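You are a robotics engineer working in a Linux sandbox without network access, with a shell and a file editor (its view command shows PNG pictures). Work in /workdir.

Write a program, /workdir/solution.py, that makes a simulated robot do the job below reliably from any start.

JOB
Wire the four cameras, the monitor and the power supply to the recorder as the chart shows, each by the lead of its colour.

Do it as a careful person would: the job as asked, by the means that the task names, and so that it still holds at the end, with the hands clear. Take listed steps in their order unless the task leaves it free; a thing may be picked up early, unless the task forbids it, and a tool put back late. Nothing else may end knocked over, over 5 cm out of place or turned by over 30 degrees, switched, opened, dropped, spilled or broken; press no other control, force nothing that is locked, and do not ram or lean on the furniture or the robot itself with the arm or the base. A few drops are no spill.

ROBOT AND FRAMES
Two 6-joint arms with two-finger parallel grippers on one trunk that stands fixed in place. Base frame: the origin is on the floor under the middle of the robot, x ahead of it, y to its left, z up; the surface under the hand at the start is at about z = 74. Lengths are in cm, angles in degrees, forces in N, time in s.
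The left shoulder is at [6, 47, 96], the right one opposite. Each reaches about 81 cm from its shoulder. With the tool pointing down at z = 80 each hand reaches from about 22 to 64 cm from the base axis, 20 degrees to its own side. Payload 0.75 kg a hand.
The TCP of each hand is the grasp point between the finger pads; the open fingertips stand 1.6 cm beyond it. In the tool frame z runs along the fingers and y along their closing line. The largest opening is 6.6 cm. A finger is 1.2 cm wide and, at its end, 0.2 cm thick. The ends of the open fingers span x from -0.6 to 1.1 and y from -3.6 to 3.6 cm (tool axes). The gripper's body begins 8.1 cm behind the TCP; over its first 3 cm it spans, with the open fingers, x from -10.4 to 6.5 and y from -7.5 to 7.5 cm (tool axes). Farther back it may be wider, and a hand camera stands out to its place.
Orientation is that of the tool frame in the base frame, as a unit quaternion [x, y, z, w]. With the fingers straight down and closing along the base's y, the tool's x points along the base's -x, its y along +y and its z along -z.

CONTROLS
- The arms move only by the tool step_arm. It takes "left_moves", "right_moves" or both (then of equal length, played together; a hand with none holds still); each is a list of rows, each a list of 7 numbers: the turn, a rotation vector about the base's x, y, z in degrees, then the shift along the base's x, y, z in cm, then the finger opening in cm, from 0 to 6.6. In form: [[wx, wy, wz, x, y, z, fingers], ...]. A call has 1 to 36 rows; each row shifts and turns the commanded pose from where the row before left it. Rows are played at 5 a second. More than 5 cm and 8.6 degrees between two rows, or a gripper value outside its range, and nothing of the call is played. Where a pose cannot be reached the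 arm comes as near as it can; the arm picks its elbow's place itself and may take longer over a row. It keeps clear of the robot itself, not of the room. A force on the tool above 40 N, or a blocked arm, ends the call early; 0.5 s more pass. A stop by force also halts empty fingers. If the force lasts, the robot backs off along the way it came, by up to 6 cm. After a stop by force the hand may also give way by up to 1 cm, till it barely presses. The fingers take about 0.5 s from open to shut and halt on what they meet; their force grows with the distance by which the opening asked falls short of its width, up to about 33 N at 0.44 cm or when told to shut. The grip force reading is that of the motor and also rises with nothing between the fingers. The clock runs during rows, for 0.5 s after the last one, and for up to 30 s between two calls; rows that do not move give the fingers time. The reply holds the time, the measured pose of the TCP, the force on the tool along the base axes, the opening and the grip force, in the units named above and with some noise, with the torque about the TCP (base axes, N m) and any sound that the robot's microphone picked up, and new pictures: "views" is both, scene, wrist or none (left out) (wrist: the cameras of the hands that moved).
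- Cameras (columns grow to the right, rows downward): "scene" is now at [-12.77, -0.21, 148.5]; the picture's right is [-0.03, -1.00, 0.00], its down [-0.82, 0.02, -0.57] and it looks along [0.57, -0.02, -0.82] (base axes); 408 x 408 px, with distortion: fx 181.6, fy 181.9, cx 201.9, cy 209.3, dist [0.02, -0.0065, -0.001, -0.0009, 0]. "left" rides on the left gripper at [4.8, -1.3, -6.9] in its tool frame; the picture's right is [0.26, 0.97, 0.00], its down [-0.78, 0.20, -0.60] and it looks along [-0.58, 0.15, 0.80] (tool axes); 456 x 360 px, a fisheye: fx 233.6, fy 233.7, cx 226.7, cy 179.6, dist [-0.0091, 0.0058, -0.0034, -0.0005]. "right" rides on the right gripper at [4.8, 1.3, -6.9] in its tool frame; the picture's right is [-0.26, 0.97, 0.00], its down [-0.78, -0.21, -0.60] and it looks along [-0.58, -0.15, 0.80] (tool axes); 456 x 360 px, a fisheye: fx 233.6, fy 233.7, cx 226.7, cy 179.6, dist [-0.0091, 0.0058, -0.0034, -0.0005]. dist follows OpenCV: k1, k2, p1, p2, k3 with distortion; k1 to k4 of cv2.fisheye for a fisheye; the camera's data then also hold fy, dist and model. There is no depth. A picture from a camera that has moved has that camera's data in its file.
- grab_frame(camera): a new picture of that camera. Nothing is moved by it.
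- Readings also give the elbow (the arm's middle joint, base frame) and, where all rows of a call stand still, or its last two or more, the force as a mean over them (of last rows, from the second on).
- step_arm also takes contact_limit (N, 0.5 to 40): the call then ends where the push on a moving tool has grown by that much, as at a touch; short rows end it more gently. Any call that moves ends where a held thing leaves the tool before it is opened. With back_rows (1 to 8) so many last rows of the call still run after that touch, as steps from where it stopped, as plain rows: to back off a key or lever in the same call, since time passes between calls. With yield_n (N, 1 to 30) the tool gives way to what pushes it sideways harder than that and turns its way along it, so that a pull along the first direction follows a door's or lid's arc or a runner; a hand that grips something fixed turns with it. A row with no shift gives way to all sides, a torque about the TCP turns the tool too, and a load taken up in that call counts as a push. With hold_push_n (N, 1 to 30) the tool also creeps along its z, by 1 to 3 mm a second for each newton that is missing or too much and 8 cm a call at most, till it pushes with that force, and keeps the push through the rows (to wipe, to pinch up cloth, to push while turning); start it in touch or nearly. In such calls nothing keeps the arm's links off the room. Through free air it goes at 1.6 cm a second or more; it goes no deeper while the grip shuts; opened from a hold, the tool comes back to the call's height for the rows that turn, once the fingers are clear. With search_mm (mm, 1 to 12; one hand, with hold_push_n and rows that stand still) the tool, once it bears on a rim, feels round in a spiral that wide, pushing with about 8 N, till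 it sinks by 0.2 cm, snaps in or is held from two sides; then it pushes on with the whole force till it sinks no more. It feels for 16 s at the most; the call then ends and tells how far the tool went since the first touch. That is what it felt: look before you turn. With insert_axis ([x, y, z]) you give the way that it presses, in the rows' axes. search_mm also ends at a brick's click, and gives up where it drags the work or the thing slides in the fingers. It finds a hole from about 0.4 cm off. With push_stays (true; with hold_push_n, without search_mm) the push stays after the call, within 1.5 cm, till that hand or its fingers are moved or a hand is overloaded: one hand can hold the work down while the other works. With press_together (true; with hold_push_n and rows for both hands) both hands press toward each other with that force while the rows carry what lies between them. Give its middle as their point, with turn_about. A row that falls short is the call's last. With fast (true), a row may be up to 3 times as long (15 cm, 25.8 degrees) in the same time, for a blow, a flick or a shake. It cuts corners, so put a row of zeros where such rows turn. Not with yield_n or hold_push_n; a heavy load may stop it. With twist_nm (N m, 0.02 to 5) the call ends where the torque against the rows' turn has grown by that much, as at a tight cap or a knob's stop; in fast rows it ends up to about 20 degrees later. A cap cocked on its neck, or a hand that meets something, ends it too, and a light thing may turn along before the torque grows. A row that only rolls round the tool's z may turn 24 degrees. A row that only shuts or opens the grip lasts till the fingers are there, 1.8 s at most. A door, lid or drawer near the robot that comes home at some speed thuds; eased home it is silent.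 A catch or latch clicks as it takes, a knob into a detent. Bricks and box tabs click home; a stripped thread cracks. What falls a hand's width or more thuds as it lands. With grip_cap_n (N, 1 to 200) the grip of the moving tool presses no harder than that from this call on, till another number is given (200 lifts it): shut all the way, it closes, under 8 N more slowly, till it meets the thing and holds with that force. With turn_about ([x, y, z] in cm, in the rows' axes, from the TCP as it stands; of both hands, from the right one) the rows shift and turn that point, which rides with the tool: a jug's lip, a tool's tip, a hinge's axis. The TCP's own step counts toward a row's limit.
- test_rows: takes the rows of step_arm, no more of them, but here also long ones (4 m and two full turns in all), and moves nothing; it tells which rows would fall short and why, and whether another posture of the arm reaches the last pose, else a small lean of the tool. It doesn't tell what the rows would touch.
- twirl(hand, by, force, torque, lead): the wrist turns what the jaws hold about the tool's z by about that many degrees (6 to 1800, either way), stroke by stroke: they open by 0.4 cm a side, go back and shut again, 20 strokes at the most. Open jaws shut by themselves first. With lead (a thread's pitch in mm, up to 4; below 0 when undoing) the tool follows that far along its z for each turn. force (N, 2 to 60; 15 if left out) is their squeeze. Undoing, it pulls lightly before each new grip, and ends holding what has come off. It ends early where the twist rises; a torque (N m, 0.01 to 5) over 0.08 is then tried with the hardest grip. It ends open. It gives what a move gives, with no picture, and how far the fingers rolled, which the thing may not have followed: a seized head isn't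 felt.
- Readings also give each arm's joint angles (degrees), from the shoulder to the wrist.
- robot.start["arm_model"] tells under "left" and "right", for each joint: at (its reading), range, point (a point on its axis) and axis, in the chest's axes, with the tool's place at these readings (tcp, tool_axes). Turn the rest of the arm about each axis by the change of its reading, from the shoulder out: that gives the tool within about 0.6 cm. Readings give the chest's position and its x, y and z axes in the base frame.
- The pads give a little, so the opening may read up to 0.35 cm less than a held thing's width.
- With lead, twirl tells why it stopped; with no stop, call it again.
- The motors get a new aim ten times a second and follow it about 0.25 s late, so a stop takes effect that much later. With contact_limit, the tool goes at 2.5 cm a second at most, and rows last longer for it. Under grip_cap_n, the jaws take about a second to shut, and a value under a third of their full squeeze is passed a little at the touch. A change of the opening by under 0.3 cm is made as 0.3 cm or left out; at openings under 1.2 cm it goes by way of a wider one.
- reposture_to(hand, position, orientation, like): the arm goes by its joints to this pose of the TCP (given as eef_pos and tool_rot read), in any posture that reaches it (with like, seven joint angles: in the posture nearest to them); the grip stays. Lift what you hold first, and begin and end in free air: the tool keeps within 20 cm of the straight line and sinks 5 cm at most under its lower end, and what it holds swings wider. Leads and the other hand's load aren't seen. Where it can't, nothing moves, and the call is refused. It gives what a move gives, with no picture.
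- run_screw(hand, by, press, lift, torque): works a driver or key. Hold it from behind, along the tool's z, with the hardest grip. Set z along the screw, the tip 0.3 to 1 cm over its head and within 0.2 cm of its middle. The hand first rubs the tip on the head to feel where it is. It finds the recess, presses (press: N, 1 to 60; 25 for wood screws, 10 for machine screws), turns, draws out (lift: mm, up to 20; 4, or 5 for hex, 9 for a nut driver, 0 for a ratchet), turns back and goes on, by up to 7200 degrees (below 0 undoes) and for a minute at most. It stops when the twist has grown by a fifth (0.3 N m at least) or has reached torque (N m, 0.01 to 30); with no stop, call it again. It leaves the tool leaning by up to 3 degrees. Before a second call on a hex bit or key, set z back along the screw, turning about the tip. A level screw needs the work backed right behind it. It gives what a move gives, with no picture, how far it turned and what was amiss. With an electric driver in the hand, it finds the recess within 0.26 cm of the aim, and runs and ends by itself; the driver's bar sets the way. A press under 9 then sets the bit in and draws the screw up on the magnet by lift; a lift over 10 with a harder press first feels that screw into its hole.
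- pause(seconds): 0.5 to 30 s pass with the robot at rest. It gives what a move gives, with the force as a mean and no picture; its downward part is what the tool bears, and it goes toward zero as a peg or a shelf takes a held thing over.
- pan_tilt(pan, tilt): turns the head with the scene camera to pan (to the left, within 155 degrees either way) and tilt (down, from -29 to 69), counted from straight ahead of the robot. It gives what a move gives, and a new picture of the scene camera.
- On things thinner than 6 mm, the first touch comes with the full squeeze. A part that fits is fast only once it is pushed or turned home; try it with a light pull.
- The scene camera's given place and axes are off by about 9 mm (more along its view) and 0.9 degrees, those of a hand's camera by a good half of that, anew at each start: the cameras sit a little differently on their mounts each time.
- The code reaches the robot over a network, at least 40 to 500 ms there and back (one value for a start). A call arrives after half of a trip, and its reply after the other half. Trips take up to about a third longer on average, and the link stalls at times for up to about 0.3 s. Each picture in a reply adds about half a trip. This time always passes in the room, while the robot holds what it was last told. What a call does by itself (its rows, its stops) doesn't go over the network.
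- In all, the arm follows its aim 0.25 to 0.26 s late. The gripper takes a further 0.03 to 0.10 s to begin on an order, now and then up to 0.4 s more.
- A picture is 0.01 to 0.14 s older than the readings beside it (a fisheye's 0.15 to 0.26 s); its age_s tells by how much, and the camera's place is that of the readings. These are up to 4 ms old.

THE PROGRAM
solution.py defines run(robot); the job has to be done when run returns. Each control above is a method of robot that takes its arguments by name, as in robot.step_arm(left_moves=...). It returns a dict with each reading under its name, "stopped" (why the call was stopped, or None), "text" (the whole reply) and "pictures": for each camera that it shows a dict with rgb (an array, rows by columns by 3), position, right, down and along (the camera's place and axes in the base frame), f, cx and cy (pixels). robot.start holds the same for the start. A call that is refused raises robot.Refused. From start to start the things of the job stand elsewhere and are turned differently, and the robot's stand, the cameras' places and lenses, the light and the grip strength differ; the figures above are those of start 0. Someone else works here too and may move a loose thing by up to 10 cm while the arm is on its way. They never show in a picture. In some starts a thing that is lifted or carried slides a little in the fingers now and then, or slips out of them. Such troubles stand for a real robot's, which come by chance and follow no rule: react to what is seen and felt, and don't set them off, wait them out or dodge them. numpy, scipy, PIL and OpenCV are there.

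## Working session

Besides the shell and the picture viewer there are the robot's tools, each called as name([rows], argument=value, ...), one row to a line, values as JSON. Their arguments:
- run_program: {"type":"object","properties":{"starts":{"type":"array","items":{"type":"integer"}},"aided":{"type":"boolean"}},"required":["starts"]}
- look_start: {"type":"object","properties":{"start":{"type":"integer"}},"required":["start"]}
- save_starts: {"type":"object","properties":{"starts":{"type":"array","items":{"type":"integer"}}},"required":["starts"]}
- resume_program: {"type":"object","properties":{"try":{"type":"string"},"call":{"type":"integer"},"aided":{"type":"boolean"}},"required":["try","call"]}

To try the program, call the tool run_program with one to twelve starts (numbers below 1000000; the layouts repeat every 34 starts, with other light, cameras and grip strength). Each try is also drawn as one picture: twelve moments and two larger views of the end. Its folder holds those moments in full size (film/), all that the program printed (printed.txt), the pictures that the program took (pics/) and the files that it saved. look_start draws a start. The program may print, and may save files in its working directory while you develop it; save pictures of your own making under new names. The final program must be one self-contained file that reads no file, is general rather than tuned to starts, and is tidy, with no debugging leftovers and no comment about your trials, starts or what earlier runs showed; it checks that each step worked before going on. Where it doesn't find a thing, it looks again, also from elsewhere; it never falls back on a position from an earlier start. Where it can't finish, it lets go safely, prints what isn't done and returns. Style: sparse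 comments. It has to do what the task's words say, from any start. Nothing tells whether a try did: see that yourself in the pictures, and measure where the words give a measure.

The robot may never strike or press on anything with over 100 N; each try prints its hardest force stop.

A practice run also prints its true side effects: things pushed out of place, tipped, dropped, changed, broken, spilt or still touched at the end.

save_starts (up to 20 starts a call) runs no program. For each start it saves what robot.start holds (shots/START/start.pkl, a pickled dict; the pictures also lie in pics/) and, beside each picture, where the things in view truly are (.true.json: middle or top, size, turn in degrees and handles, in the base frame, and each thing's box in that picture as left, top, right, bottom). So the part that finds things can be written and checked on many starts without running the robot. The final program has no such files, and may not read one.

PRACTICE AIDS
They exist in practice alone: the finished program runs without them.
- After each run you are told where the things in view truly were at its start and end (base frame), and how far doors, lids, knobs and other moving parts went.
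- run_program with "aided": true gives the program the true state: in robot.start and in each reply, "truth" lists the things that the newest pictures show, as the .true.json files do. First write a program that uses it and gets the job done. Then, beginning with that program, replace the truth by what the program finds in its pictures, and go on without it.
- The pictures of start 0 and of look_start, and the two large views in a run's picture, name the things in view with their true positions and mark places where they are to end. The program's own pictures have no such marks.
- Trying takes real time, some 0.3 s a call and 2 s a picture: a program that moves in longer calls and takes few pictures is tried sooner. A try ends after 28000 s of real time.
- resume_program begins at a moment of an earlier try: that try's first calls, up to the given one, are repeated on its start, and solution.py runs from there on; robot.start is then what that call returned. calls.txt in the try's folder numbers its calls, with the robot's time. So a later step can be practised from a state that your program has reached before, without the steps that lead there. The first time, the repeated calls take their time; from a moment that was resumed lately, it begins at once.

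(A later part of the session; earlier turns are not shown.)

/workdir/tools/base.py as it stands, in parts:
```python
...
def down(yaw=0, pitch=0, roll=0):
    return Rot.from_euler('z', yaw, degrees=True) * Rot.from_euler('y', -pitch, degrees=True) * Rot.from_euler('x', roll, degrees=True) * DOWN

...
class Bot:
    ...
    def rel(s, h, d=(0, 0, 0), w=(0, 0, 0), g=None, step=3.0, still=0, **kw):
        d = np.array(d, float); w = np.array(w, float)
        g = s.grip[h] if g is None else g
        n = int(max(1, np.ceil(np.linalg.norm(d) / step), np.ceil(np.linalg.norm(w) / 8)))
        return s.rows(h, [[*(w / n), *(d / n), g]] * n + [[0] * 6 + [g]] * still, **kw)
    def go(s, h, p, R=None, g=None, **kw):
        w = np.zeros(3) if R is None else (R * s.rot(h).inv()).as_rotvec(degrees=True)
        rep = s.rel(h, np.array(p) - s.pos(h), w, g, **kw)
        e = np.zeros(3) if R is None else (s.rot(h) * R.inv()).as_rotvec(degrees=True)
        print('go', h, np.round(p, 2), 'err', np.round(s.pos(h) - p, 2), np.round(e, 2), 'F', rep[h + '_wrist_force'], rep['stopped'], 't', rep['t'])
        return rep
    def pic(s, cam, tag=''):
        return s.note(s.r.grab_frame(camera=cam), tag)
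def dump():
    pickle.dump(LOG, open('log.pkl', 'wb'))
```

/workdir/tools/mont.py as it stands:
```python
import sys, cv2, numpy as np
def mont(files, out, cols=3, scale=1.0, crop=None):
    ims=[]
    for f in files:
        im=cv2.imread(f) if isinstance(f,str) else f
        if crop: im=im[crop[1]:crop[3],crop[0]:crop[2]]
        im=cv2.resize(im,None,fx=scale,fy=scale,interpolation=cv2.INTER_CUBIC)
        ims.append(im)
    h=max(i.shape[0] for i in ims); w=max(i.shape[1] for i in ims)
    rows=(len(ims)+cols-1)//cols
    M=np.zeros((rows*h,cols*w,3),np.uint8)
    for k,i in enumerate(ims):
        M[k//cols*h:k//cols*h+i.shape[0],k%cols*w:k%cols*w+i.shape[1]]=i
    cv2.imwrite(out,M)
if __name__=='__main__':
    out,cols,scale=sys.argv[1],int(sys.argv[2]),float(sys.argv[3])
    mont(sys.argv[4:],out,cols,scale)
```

View /workdir/v/a.png

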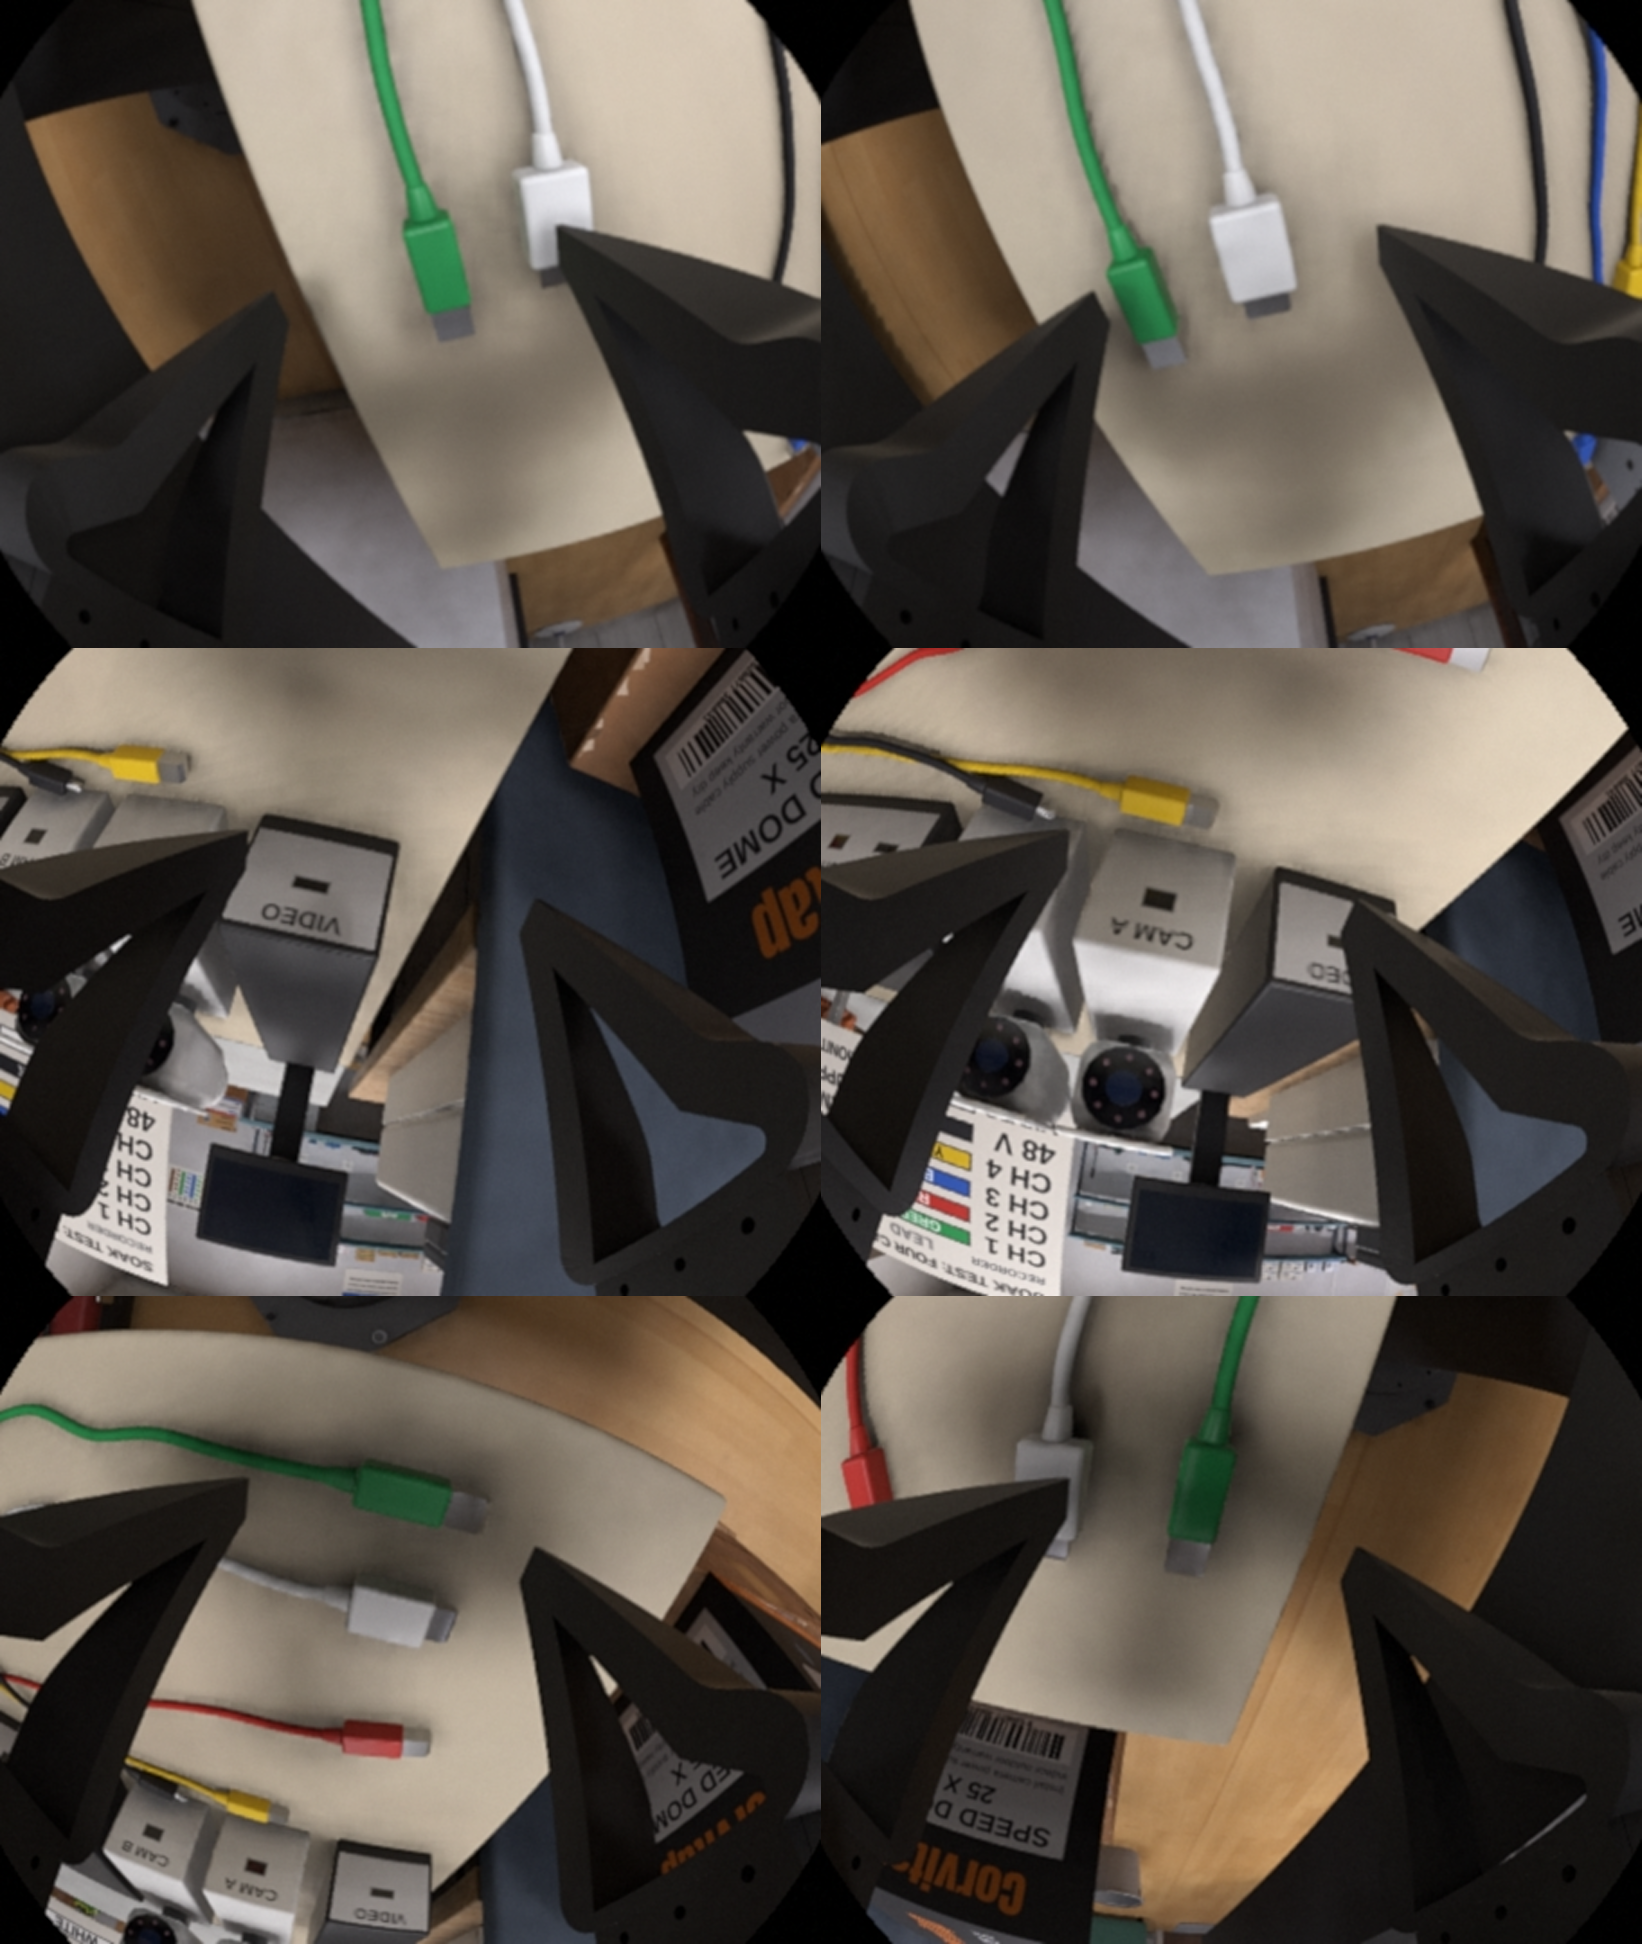

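View /workdir/runs/004_start0/film.png

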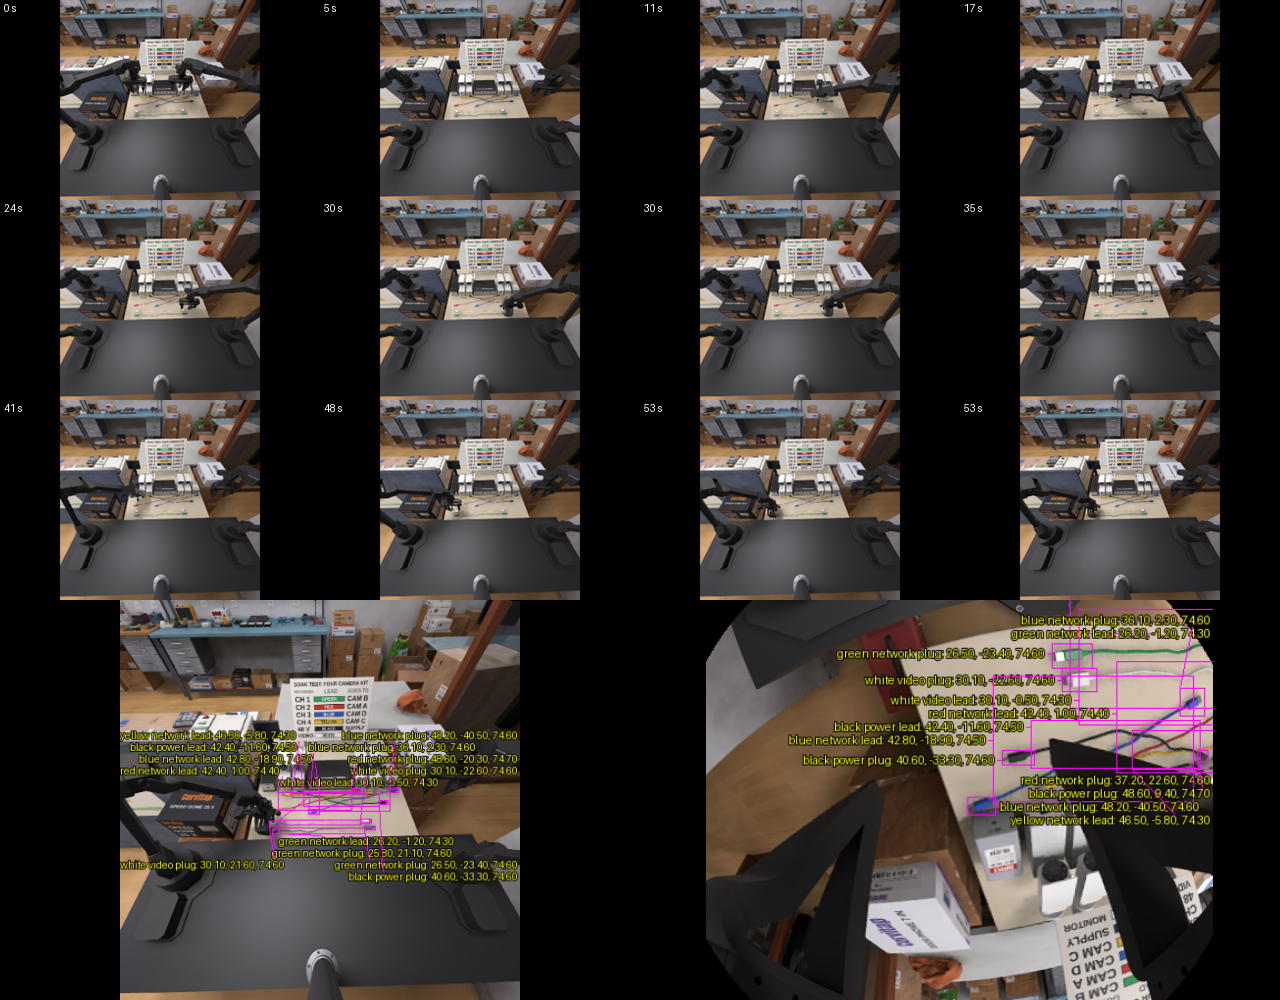

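```bash
cd /workdir; cat > tools/cam.py <<'E'
import numpy as np, cv2, json, pickle
from scipy.spatial.transform import Rotation as Rot
class Cam:
    def __init__(s, d):
        s.d=d
        s.rgb=d.get('rgb'); s.p=np.array(d['position'],float)
        M=np.array([d['right'],d['down'],d['along']],float).T
        u,_,vt=np.linalg.svd(M); s.R=u@vt
        s.f=np.array([d['f'],d.get('fy',d['f'])]); s.c=np.array([d['cx'],d['cy']]); s.k=np.array(d['dist'],float); s.fish=d['model']=='fisheye'
    def pix(s,Q):
        Q=np.asarray(Q,float)
        if s.fish:
            r=np.hypot(Q[...,0],Q[...,1])+1e-12; th=np.arctan2(r,Q[...,2]); t2=th*th; k=s.k
            td=th*(1+t2*(k[0]+t2*(k[1]+t2*(k[2]+t2*k[3]))))
            return Q[...,:2]*(td/r)[...,None]*s.f+s.c
        x=Q[...,0]/Q[...,2]; y=Q[...,1]/Q[...,2]; r2=x*x+y*y; k1,k2,p1,p2,k3=s.k
        g=1+r2*(k1+r2*(k2+r2*k3))
        return np.stack([x*g+2*p1*x*y+p2*(r2+2*x*x), y*g+p1*(r2+2*y*y)+2*p2*x*y],-1)*s.f+s.c
    def proj(s,P): return s.pix((np.asarray(P,float)-s.p)@s.R)
    def dirs(s,uv):
        m=(np.asarray(uv,float)-s.c)/s.f
        if s.fish:
            td=np.hypot(m[...,0],m[...,1])+1e-12; th=td.copy(); k=s.k
            for _ in range(8):
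                t2=th*th; th=td/(1+t2*(k[0]+t2*(k[1]+t2*(k[2]+t2*k[3]))))
            return np.concatenate([m*(np.sin(th)/td)[...,None],np.cos(th)[...,None]],-1)
        q=np.concatenate([m,np.ones(m.shape[:-1]+(1,))],-1)
        for _ in range(8):
            q[...,:2]+=m-(s.pix(q)-s.c)/s.f
        return q/np.linalg.norm(q,axis=-1,keepdims=True)
    def ray(s,uv): return s.dirs(uv)@s.R.T
    def hit(s,uv,axis,val):
        d=s.ray(uv); t=(val-s.p[axis])/d[...,axis]
        return s.p+d*t[...,None]
    def warp(s,o,u,v,w,h,img=None):
        g=np.array(o,float)+np.arange(w)[None,:,None]*np.array(u,float)+np.arange(h)[:,None,None]*np.array(v,float)
        uv=s.proj(g).astype(np.float32)
        return cv2.remap(s.rgb if img is None else img,uv[...,0],uv[...,1],cv2.INTER_CUBIC)
def load(path):
    d=json.load(open(path.replace('.png','.json'))); d['rgb']=cv2.imread(path)[...,::-1].copy(); return Cam(d)
def save(p,rgb): cv2.imwrite(p,np.ascontiguousarray(rgb[...,::-1]))
E
cat > /tmp/a.py <<'E'
import sys; sys.path.insert(0,'tools')
from cam import *
P='runs/004_start0/pics/'
ims=[]
for n in ['006_right','010_right','013_right','017_right','034_left','038_left','041_left']:
    c=load(P+n+'.png'); print(n,c.p)
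    im=c.warp([51,32,82],[0,-.05,0],[0,0,-.05],1600,200)
    for y in range(-45,35,5): cv2.putText(im,str(y),(int((32-y)*20),12),0,0.4,(255,255,0)); cv2.line(im,(int((32-y)*20),0),(int((32-y)*20),20),(255,255,0))
    for z in range(73,82): cv2.line(im,(0,int((82-z)*20)),(20,int((82-z)*20)),(255,255,0))
    ims.append(im)
save('v/a.png',np.vstack(ims))
E
python3 /tmp/a.py
```

```text
006_right [ 34.46 -26.59  87.59]
010_right [ 34.45 -16.67  87.67]
013_right [34.39 -6.69 87.62]
017_right [34.4   1.28 87.69]
034_left [34.42 26.58 87.62]
038_left [34.39 16.62 87.62]
041_left [34.29  6.65 87.46]
```

View /workdir/v/a.png

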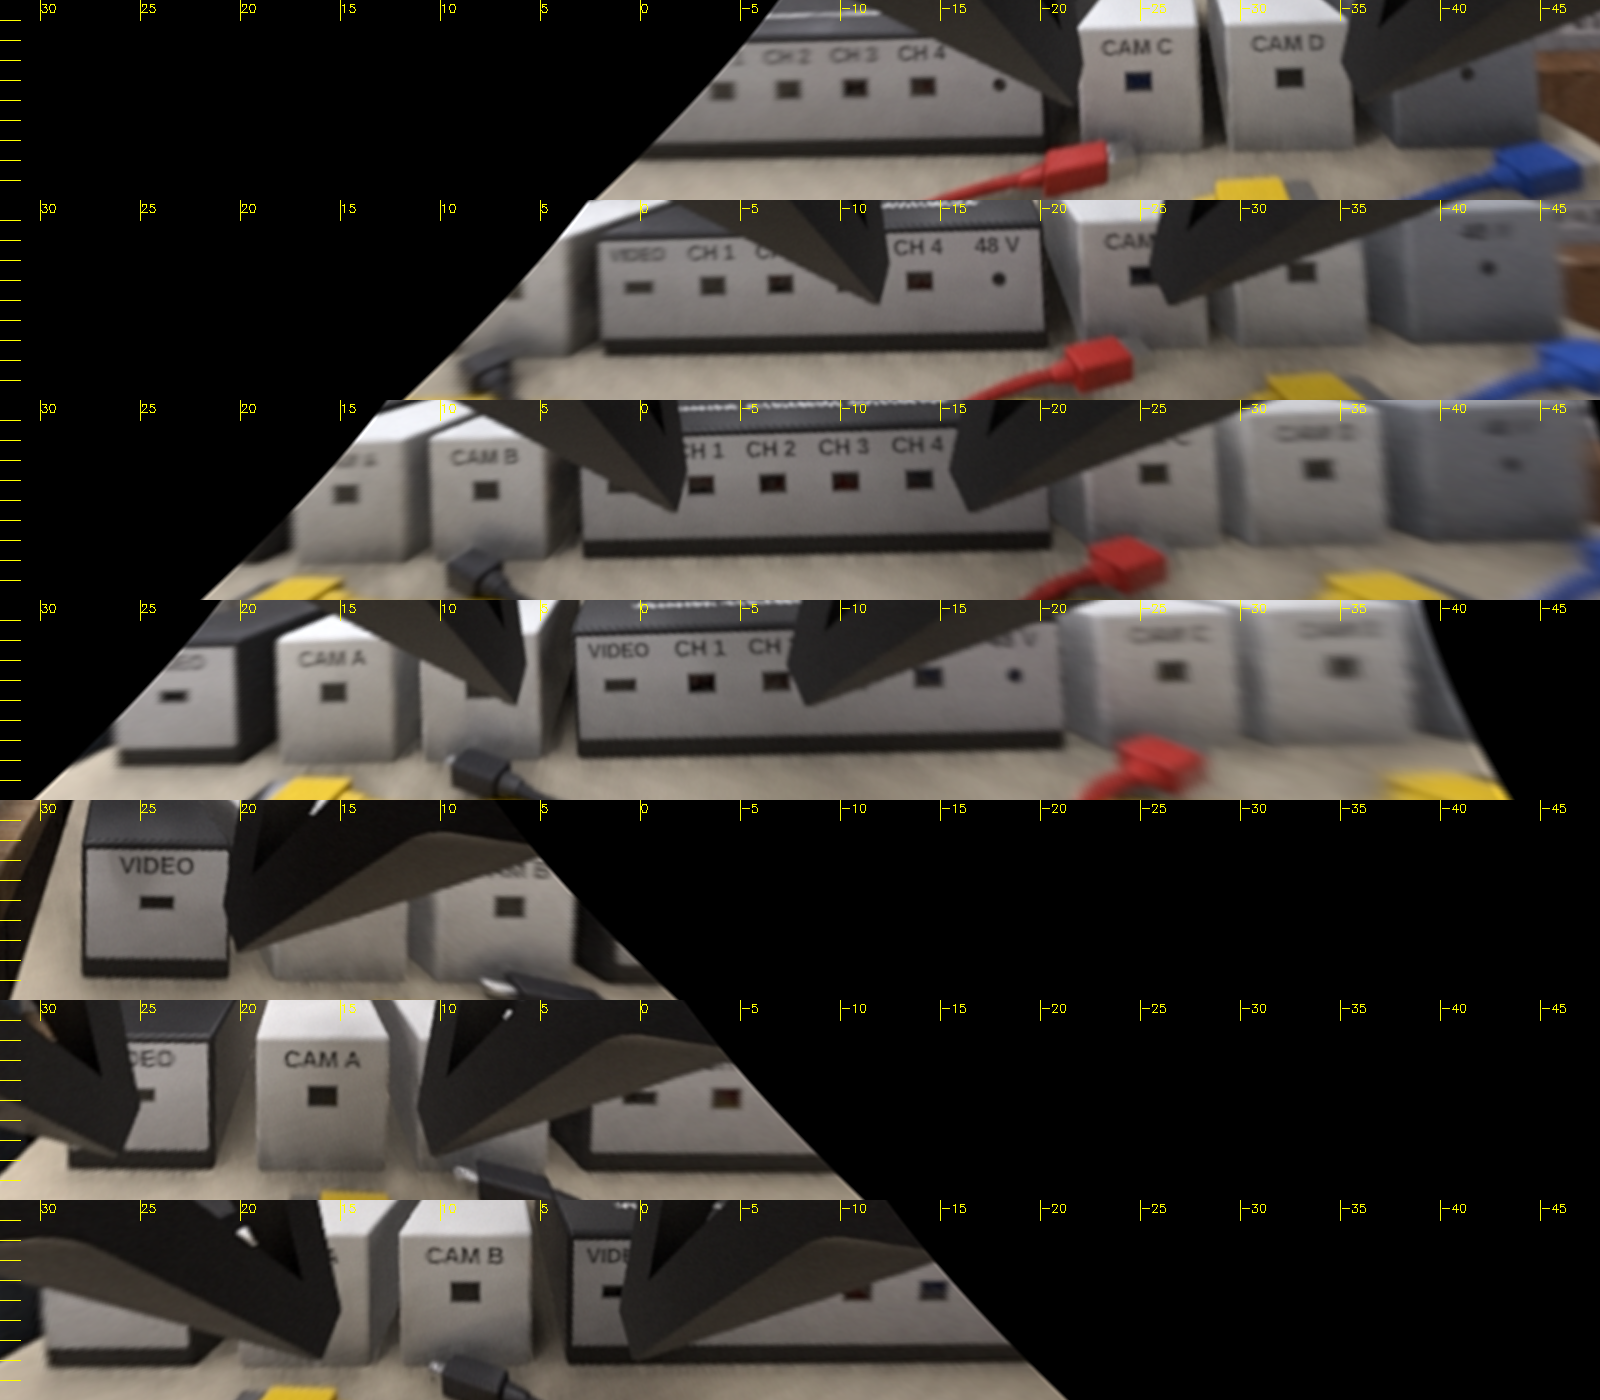

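```bash
cd /workdir
cat tools/base.py > solution.py; cat >> solution.py <<'E'
def tr(rep, name):
    for t in rep.get('truth', []):
        if name in t['name']: print('   truth', {k: v for k, v in t.items() if k not in ('box', 'size')})
def run(robot):
    b = Bot(robot)
    try:
        b.go('left', [25, 40, 102], down())
        R = down(-89, 35)
        c = np.array([26.5, -23.4, 74.6])
        tcp = c - R.apply([0.1, 0, 1.3])
        b.go('right', tcp + [0, 3, 8], R, g=3.0)
        b.go('right', tcp + [0, 0, 3], R, still=2)
        tr(b.pic('right'), 'green network plug')
        b.go('right', tcp + [0, 0, 1.2], R, still=2)
        tr(b.pic('right'), 'green network plug')
        rep = b.rel('right', [0, 0, -2.4], step=0.2, contact_limit=4)
        print(rep['text'])
        rep = b.rel('right', [0, 0, 0.2], still=2)
        print(rep['text'])
        tr(b.pic('right'), 'green network plug')
        rep = b.rel('right', g=0, still=3)
        print(rep['text'])
        tr(b.pic('right'), 'green network plug')
        b.rel('right', [0, 0, 4], still=2)
        tr(b.pic('right'), 'green network plug')
        R = down(0, 35)
        c = np.array([42, -3, 77.5])
        tcp = c - R.apply([0.1, 0, 1.3])
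        b.go('right', tcp + [-4, -10, 1], R)
        b.go('right', tcp, R)
        b.go('right', tcp, R, still=2)
        tr(b.pic('right'), 'green network plug')
        b.go('right', tcp + [2, 0, 0], R, still=2)
        tr(b.pic('right'), 'green network plug')
        b.go('right', tcp + [4, 0, 0], R, still=2)
        tr(b.pic('right'), 'green network plug')
        b.pic('scene')
    finally:
        dump()
E
```

```text
(no output)
```

run_program(starts=[0], aided=true)

```text
start 0: the program ran to its end; ended at 25 s after 22 calls; force stops 0; side effects: kit lead green b is still touched; picture: runs/005_start0/film.png
truly, at the start (base frame, cm): green network lead middle [26.2, -1.2, 74.3]; green network plug middle [25.8, 21.1, 74.6], turned 1.0 degrees; green network plug middle [26.5, -23.4, 74.6], turned -179.0 degrees; white video lead middle [30.1, -0.5, 74.3]; white video plug middle [30.1, 21.6, 74.6], turned 0.0 degrees; white video plug middle [30.1, -22.6, 74.6], turned 180.0 degrees; red network lead middle [42.4, 1.0, 74.4]; red network plug middle [37.2, 22.6, 74.6], turned 12.0 degrees; red network plug middle [48.6, -20.3, 74.7], turned -161.0 degrees; blue network lead middle [42.8, -18.9, 74.5]; blue network plug middle [36.1, 2.3, 74.6], turned 19.0 degrees; blue network plug middle [48.2, -40.5, 74.6], turned -169.0 degrees; black power lead middle [42.4, -11.6, 74.5]; black power plug middle [48.6, 9.4, 74.7], turned -23.0 degrees; black power plug middle [40.6, -33.3, 74.6], turned -179.0 degrees; yellow network lead middle [46.5, -5.8, 74.3]
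truly, at the end (base frame, cm): green network lead middle [28.3, 6.2, 74.9]; green network plug middle [25.1, 23.8, 74.6], turned -26.0 degrees; green network plug middle [46.0, -1.5, 77.5], turned -89.0 degrees; white video lead middle [30.1, -0.5, 74.3]; white video plug middle [30.1, 21.6, 74.6], turned 0.0 degrees; white video plug middle [30.1, -22.6, 74.6], turned 180.0 degrees; red network lead middle [42.4, 1.0, 74.4]; red network plug middle [37.2, 22.6, 74.6], turned 12.0 degrees; red network plug middle [48.6, -20.3, 74.7], turned -161.0 degrees; blue network lead middle [42.8, -18.9, 74.5]; blue network plug middle [36.1, 2.3, 74.6], turned 19.0 degrees; blue network plug middle [48.2, -40.5, 74.6], turned -169.0 degrees; black power lead middle [42.4, -11.6, 74.5]; black power plug middle [48.6, 9.4, 74.7], turned -23.0 degrees; black power plug middle [40.6, -33.3, 74.6], turned -179.0 degrees; yellow network lead middle [46.5, -5.8, 74.3]
t_mean force: [1.19, -0.42, 0.73]
left_torque: [0.11, 0.04, -0.01]
left_grip_width: 6.59
left_grip_force: 0.2
left_joint angles: [20.0, -29.5, 0.0, 124.7, 0.4, 84.8, 20.0]
left_elbow: [-3.0, 50.31, 125.01]
right_eef_pos: [26.57, -22.92, 76.65]
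right_tool_rot: [0.67, 0.678, -0.211, 0.215]
right_wrist_force: [2.0, 2.3, 1.0]
right_mean force: [1.2, 1.66, -0.5]
right_torque: [-0.1, -0.02, 0.03]
right_grip_width: 1.3
right_grip_force: 33.4
right_joint angles: [60.1, 36.3, 0.0, 105.7, -18.1, 70.0, 160.6]
right_elbow: [17.22, -27.41, 116.7]
right joints allow a turn about the tool's z of: [10.0, -220.0]
chest position: [-0.01, 0.01, 95.99]
chest axes: [[1.0, 0.0, 0.0], [0.0, 1.0, 0.0], [0.0, 0.0, 1.0]]
head pan, tilt: [-1.5, 55.1]
   truth {'name': 'green network plug', 'centre': [25.8, 21.0, 74.6], 'yaw': 2.0, 'tilt': 90, 'foot_top_z': [74.0, 75.2]}
   truth {'name': 'green network plug', 'centre': [25.7, -23.5, 74.6], 'yaw': 179.0, 'tilt': 90, 'foot_top_z': [74.0, 75.2]}
   truth {'name': 'green network plug', 'centre': [25.8, 20.7, 74.6], 'yaw': 2.0, 'tilt': 90, 'foot_top_z': [74.0, 75.2]}
   truth {'name': 'green network plug', 'centre': [25.7, -23.6, 78.2], 'yaw': 179.0, 'tilt': 90, 'foot_top_z': [77.6, 78.8]}
go right [ 37.34 -13.    79.62] err [-0.1  -0.07 -0.41] [-0.67  2.12 -0.93] F [5.6, 9.3, -6.4] None t 18.8
go right [41.34 -3.   78.62] err [ 0.11 -0.08  0.64] [ 0.66 -0.28  0.57] F [-4.0, -11.1, 3.9] None t 20.4
go right [41.34 -3.   78.62] err [0.03 0.   0.04] [-0.25 -0.17  0.04] F [-5.0, -11.2, 3.1] None t 21.7
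   truth {'name': 'green network plug', 'centre': [25.6, 23.4, 74.6], 'yaw': -34.0, 'tilt': 90, 'foot_top_z': [74.0, 75.2]}
   truth {'name': 'green network plug', 'centre': [41.9, -1.4, 77.5], 'yaw': -89.0, 'tilt': 94, 'foot_top_z': [76.7, 78.3]}
go right [43.34 -3.   78.62] err [-0.12  0.01 -0.1 ] [-0.18  0.09 -0.18] F [-5.6, -11.2, 4.9] None t 23.2
   truth {'name': 'green network plug', 'centre': [25.5, 23.5, 74.6], 'yaw': -34.0, 'tilt': 90, 'foot_top_z': [74.0, 75.2]}
   truth {'name': 'green network plug', 'centre': [43.8, -1.4, 77.4], 'yaw': -89.0, 'tilt': 95, 'foot_top_z': [76.6, 78.2]}
go right [45.34 -3.   78.62] err [ 0.06 -0.05 -0.05] [ 0.36  0.2  -0.01] F [-6.6, -10.8, 3.8] None t 24.7
   truth {'name': 'green network plug', 'centre': [25.1, 23.8, 74.6], 'yaw': -26.0, 'tilt': 90, 'foot_top_z': [74.0, 75.2]}
   truth {'name': 'green network plug', 'centre': [46.0, -1.5, 77.5], 'yaw': -89.0, 'tilt': 95, 'foot_top_z': [76.7, 78.3]}
```

```bash
cd /workdir; R=$(ls -d runs/* | tail -1); grep -v -E '^(left|chest|head|right_elbow|right joints)' $R/printed.txt; python3 tools/mont.py v/a.png 3 1.25 $(ls $R/pics/*right.png | tail -8) $(ls $R/pics/*scene.png | tail -1)
```

```text
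go left [ 25  40 102] err [ 0.21 -0.12  0.45] [-0.34 -0.11  0.11] F [7.2, -3.2, 3.3] None t 2.5
go right [ 26.49 -19.74  83.72] err [ 0.01 -0.25  0.4 ] [-1.33 -0.37  0.81] F [-3.7, -9.5, 1.1] None t 5.5
go right [ 26.49 -22.74  78.72] err [-0.02  0.37  0.19] [ 0.36 -0.19 -0.26] F [0.5, 1.8, 4.5] None t 7.2
   truth {'name': 'green network plug', 'centre': [25.8, 21.1, 74.6], 'yaw': 1.0, 'tilt': 90, 'foot_top_z': [74.0, 75.2]}
   truth {'name': 'green network plug', 'centre': [26.5, -23.4, 74.6], 'yaw': -179.0, 'tilt': 90, 'foot_top_z': [74.0, 75.2]}
go right [ 26.49 -22.74  76.92] err [0.21 0.13 0.41] [ 0.52 -0.65 -0.11] F [1.0, 1.9, 12.7] None t 8.7
   truth {'name': 'green network plug', 'centre': [25.8, 21.1, 74.6], 'yaw': 1.0, 'tilt': 90, 'foot_top_z': [74.0, 75.2]}
   truth {'name': 'green network plug', 'centre': [26.7, -23.4, 74.8], 'yaw': 178.0, 'tilt': 91, 'foot_top_z': [74.0, 75.6]}
t: 10.5
right_eef_pos: [26.61, -22.85, 76.61]
right_tool_rot: [0.67, 0.679, -0.21, 0.215]
right_wrist_force: [-1.2, -1.2, 1.3]
right_torque: [0.26, -0.04, 0.04]
right_grip_width: 2.99
right_grip_force: 0.0
right_joint angles: [60.1, 36.3, 0.0, 105.8, -18.2, 69.8, 160.6]
stopped in row 4 (right hand): the force on the tool changed by as much as was asked; the commanded pose now lies on the row's line, as far along as the tool got
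t: 11.8
right_eef_pos: [26.58, -22.92, 76.64]
right_tool_rot: [0.67, 0.678, -0.211, 0.215]
right_wrist_force: [-0.3, -0.4, -1.8]
right_mean force: [-0.05, -0.28, -1.52]
right_torque: [0.21, -0.08, 0.06]
right_grip_width: 2.99
right_grip_force: 0.0
right_joint angles: [60.1, 36.3, 0.0, 105.7, -18.2, 70.0, 160.6]
   truth {'name': 'green network plug', 'centre': [25.8, 21.0, 74.6], 'yaw': 2.0, 'tilt': 90, 'foot_top_z': [74.0, 75.2]}
   truth {'name': 'green network plug', 'centre': [26.3, -23.5, 74.6], 'yaw': 179.0, 'tilt': 90, 'foot_top_z': [74.0, 75.2]}
t: 13.7
right_eef_pos: [26.57, -22.92, 76.65]
right_tool_rot: [0.67, 0.678, -0.211, 0.215]
right_wrist_force: [2.0, 2.3, 1.0]
right_mean force: [1.2, 1.66, -0.5]
right_torque: [-0.1, -0.02, 0.03]
right_grip_width: 1.3
right_grip_force: 33.4
right_joint angles: [60.1, 36.3, 0.0, 105.7, -18.1, 70.0, 160.6]
   truth {'name': 'green network plug', 'centre': [25.8, 21.0, 74.6], 'yaw': 2.0, 'tilt': 90, 'foot_top_z': [74.0, 75.2]}
   truth {'name': 'green network plug', 'centre': [25.7, -23.5, 74.6], 'yaw': 179.0, 'tilt': 90, 'foot_top_z': [74.0, 75.2]}
   truth {'name': 'green network plug', 'centre': [25.8, 20.7, 74.6], 'yaw': 2.0, 'tilt': 90, 'foot_top_z': [74.0, 75.2]}
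   truth {'name': 'green network plug', 'centre': [25.7, -23.6, 78.2], 'yaw': 179.0, 'tilt': 90, 'foot_top_z': [77.6, 78.8]}
go right [ 37.34 -13.    79.62] err [-0.1  -0.07 -0.41] [-0.67  2.12 -0.93] F [5.6, 9.3, -6.4] None t 18.8
go right [41.34 -3.   78.62] err [ 0.11 -0.08  0.64] [ 0.66 -0.28  0.57] F [-4.0, -11.1, 3.9] None t 20.4
go right [41.34 -3.   78.62] err [0.03 0.   0.04] [-0.25 -0.17  0.04] F [-5.0, -11.2, 3.1] None t 21.7
   truth {'name': 'green network plug', 'centre': [25.6, 23.4, 74.6], 'yaw': -34.0, 'tilt': 90, 'foot_top_z': [74.0, 75.2]}
   truth {'name': 'green network plug', 'centre': [41.9, -1.4, 77.5], 'yaw': -89.0, 'tilt': 94, 'foot_top_z': [76.7, 78.3]}
go right [43.34 -3.   78.62] err [-0.12  0.01 -0.1 ] [-0.18  0.09 -0.18] F [-5.6, -11.2, 4.9] None t 23.2
   truth {'name': 'green network plug', 'centre': [25.5, 23.5, 74.6], 'yaw': -34.0, 'tilt': 90, 'foot_top_z': [74.0, 75.2]}
   truth {'name': 'green network plug', 'centre': [43.8, -1.4, 77.4], 'yaw': -89.0, 'tilt': 95, 'foot_top_z': [76.6, 78.2]}
go right [45.34 -3.   78.62] err [ 0.06 -0.05 -0.05] [ 0.36  0.2  -0.01] F [-6.6, -10.8, 3.8] None t 24.7
   truth {'name': 'green network plug', 'centre': [25.1, 23.8, 74.6], 'yaw': -26.0, 'tilt': 90, 'foot_top_z': [74.0, 75.2]}
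   truth {'name': 'green network plug', 'centre': [46.0, -1.5, 77.5], 'yaw': -89.0, 'tilt': 95, 'foot_top_z': [76.7, 78.3]}
```

View /workdir/v/a.png

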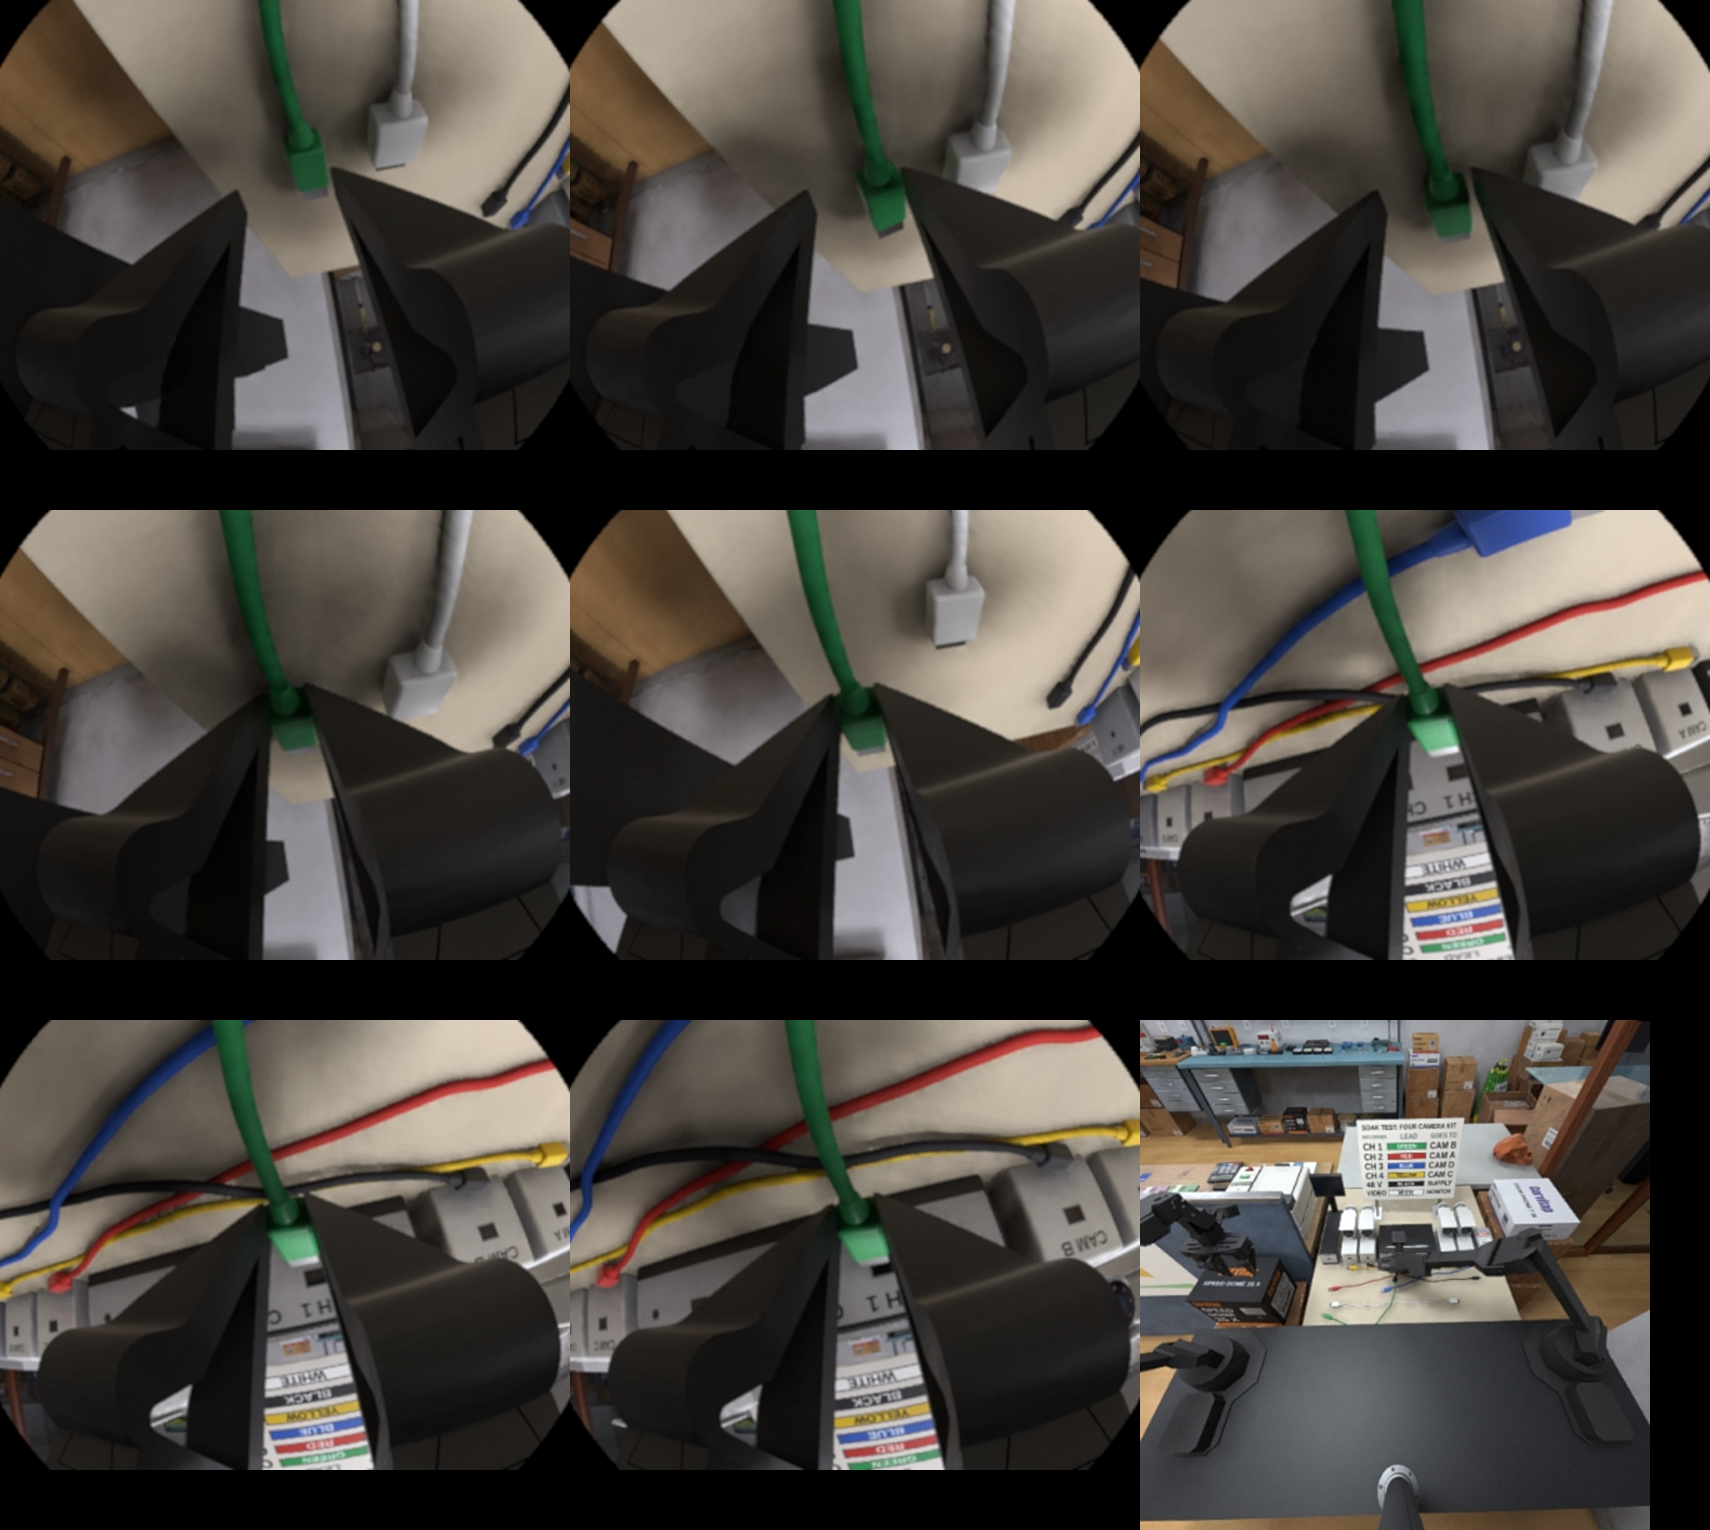

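```bash
cd /workdir; cat > tools/truecam.py <<'E'
import sys; sys.path.insert(0,'/workdir/tools')
from cam import *
from scipy.optimize import least_squares
import itertools, copy
def plug_R(t):
    yaw=np.radians(t['yaw']); tilt=np.radians(t['tilt'])
    x=np.array([np.cos(yaw),np.sin(yaw),0]); a=np.array([-np.sin(yaw),np.cos(yaw),0])
    return x,a
def corners(t):
    x,a=plug_R(t); s=np.array(t['size'])/2
    return np.array([np.array(t['centre'])+i*s[0]*x+j*s[1]*np.array([0,0,1])+k*s[2]*a for i,j,k in itertools.product((-1,1),repeat=3)])
def moved(c,x):
    c2=copy.copy(c); c2.p=c.p+x[:3]; c2.R=Rot.from_rotvec(np.radians(x[3:6])).as_matrix()@c.R; return c2
def solve(c,things):
    T=[t for t in things if 'plug' in t['name'] and 'box' in t and t['tilt']==90 and t['centre'][2]==74.6]
    def res(x):
        c2=moved(c,x); r=[]
        for t in T:
            uv=c2.proj(corners(t)); r+=list(np.r_[uv.min(0),uv.max(0)]-t['box'])
        return np.r_[r,x[:3]/3,x[3:6]/8]
    s=least_squares(res,np.zeros(6),loss='soft_l1')
    return s.x,s.fun[:-6].reshape(-1,4),np.sqrt(np.diag(np.linalg.inv(s.jac.T@s.jac)))*0.5
if __name__=='__main__':
    np.set_printoptions(precision=2,suppress=True,linewidth=150)
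    for i in range(12):
        for h in ('left','right'):
            c=load(f'shots/{i}/pics/000_{h}.png')
            x,r,sd=solve(c,json.load(open(f'shots/{i}/pics/000_{h}.true.json'))['things'])
            print(i,h,x,len(r),r.mean(0),r.std().round(2),sd)
E
python3 tools/truecam.py
```

```text
0 left [ 0.38  0.45  0.91 -2.76  2.95 -3.16] 7 [ 0.3   1.67  0.05 -0.96] 2.55 [0.59 0.2  0.17 0.29 0.95 0.21]
0 right [ 0.99  2.37  0.16  0.43  0.67 -0.18] 8 [ 0.4   1.69 -0.03 -2.44] 3.89 [0.52 0.25 0.16 0.3  0.84 0.19]
1 left [-2.91 -1.3  -0.61  3.41 -8.12 -1.81] 7 [-0.23  1.1  -0.23 -1.29] 2.47 [0.94 0.22 0.32 0.33 1.48 0.31]
1 right [-0.74  0.54  0.26 -0.57 -0.38 -1.2 ] 9 [ 0.18  1.76  0.31 -1.44] 2.79 [0.69 0.21 0.19 0.24 1.12 0.15]
2 left [ 0.13 -0.12 -0.14  4.81 -0.53 -1.57] 10 [-0.09  1.79 -0.37 -1.51] 2.65 [0.39 0.23 0.2  0.25 0.55 0.15]
2 right [-0.28  1.02  0.85  2.82  2.57 -1.39] 10 [ 0.05  1.39  0.1  -1.25] 2.63 [0.38 0.22 0.14 0.25 0.51 0.14]
3 left [ 0.28 -2.    0.17  1.8   2.16 -0.38] 5 [ 0.61  1.43 -0.16 -0.89] 2.0 [1.02 0.95 0.5  1.55 1.53 0.46]
3 right [ 0.68  2.32 -0.32 -4.86  0.14 -0.64] 9 [ 0.76  2.76 -0.44 -2.47] 3.99 [0.57 0.26 0.11 0.29 0.89 0.16]
4 left [-0.78 -0.38  0.54  0.47 -1.17 -2.35] 7 [-0.13  1.92 -0.14 -1.44] 2.34 [0.41 0.15 0.17 0.21 0.62 0.16]
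4 right [ 1.35  2.6  -0.59 -5.02 -1.08 -1.5 ] 6 [-0.86  1.08 -0.06 -3.93] 4.0 [0.25 0.27 0.07 0.35 0.44 0.16]
5 left [ 0.7   0.17  0.38 -0.51  0.9  -2.2 ] 9 [ 1.41  3.62 -1.24 -2.92] 4.06 [0.57 0.17 0.15 0.26 0.91 0.25]
5 right [ 1.52  1.82 -0.61 -2.29 -0.21  0.16] 9 [ 1.26  4.5  -0.7  -2.  ] 4.82 [0.49 0.21 0.09 0.25 0.75 0.22]
6 left [-0.46  0.35 -0.27  1.75 -0.23 -4.02] 6 [-1.8  -0.46  0.46  0.77] 2.41 [0.56 0.24 0.23 0.41 0.89 0.12]
6 right [ 1.25  2.53 -0.13 -5.19  1.2  -1.84] 9 [-0.38  1.35  0.03 -2.28] 4.01 [0.66 0.31 0.12 0.36 0.96 0.27]
7 left [ 1.37 -0.43  1.17  2.53  3.78  2.33] 8 [ 1.17  2.49 -0.55 -2.65] 4.46 [0.58 0.25 0.13 0.34 0.9  0.13]
7 right [ 0.32  1.95  0.29 -2.85  0.21 -2.99] 8 [ 0.76  2.58 -0.78 -3.16] 4.23 [0.59 0.28 0.15 0.32 0.76 0.32]
8 left [ 0.14 -0.26 -0.38 -1.23 -2.79 -4.89] 8 [ 0.27  1.26  0.06 -1.71] 2.72 [0.35 0.12 0.11 0.2  0.57 0.14]
8 right [-0.34  1.58 -0.32 -2.84 -0.4  -1.22] 10 [ 0.2   2.08  0.29 -2.68] 4.6 [0.37 0.2  0.11 0.25 0.59 0.14]
9 left [ 0.23 -0.98  0.12 -4.23  1.65  3.  ] 8 [ 0.79  3.54 -0.99 -2.23] 5.18 [0.51 0.13 0.13 0.2  0.88 0.18]
9 right [-0.66  0.59  0.64  2.37  1.33 -0.88] 9 [-0.1   0.86  0.05 -0.82] 2.29 [0.35 0.17 0.1  0.2  0.5  0.12]
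10 left [ 1.19  0.47 -0.5   0.76  0.09  0.31] 9 [-0.09  1.55  0.14 -2.17] 4.47 [0.29 0.13 0.1  0.18 0.48 0.14]
10 right [-0.27  1.45 -0.87 -1.82 -3.7   0.28] 8 [ 1.52  3.02 -0.32 -3.18] 4.39 [0.35 0.23 0.1  0.28 0.58 0.13]
11 left [-1.5  -0.48  0.56 -2.84 -0.5  -4.3 ] 9 [-0.23  1.07  0.04 -0.55] 2.15 [0.63 0.21 0.18 0.24 0.87 0.2 ]
11 right [0.09 0.89 0.58 0.81 1.47 0.01] 9 [ 0.08  2.53  0.01 -2.16] 2.91 [0.63 0.2  0.1  0.24 0.96 0.17]
```

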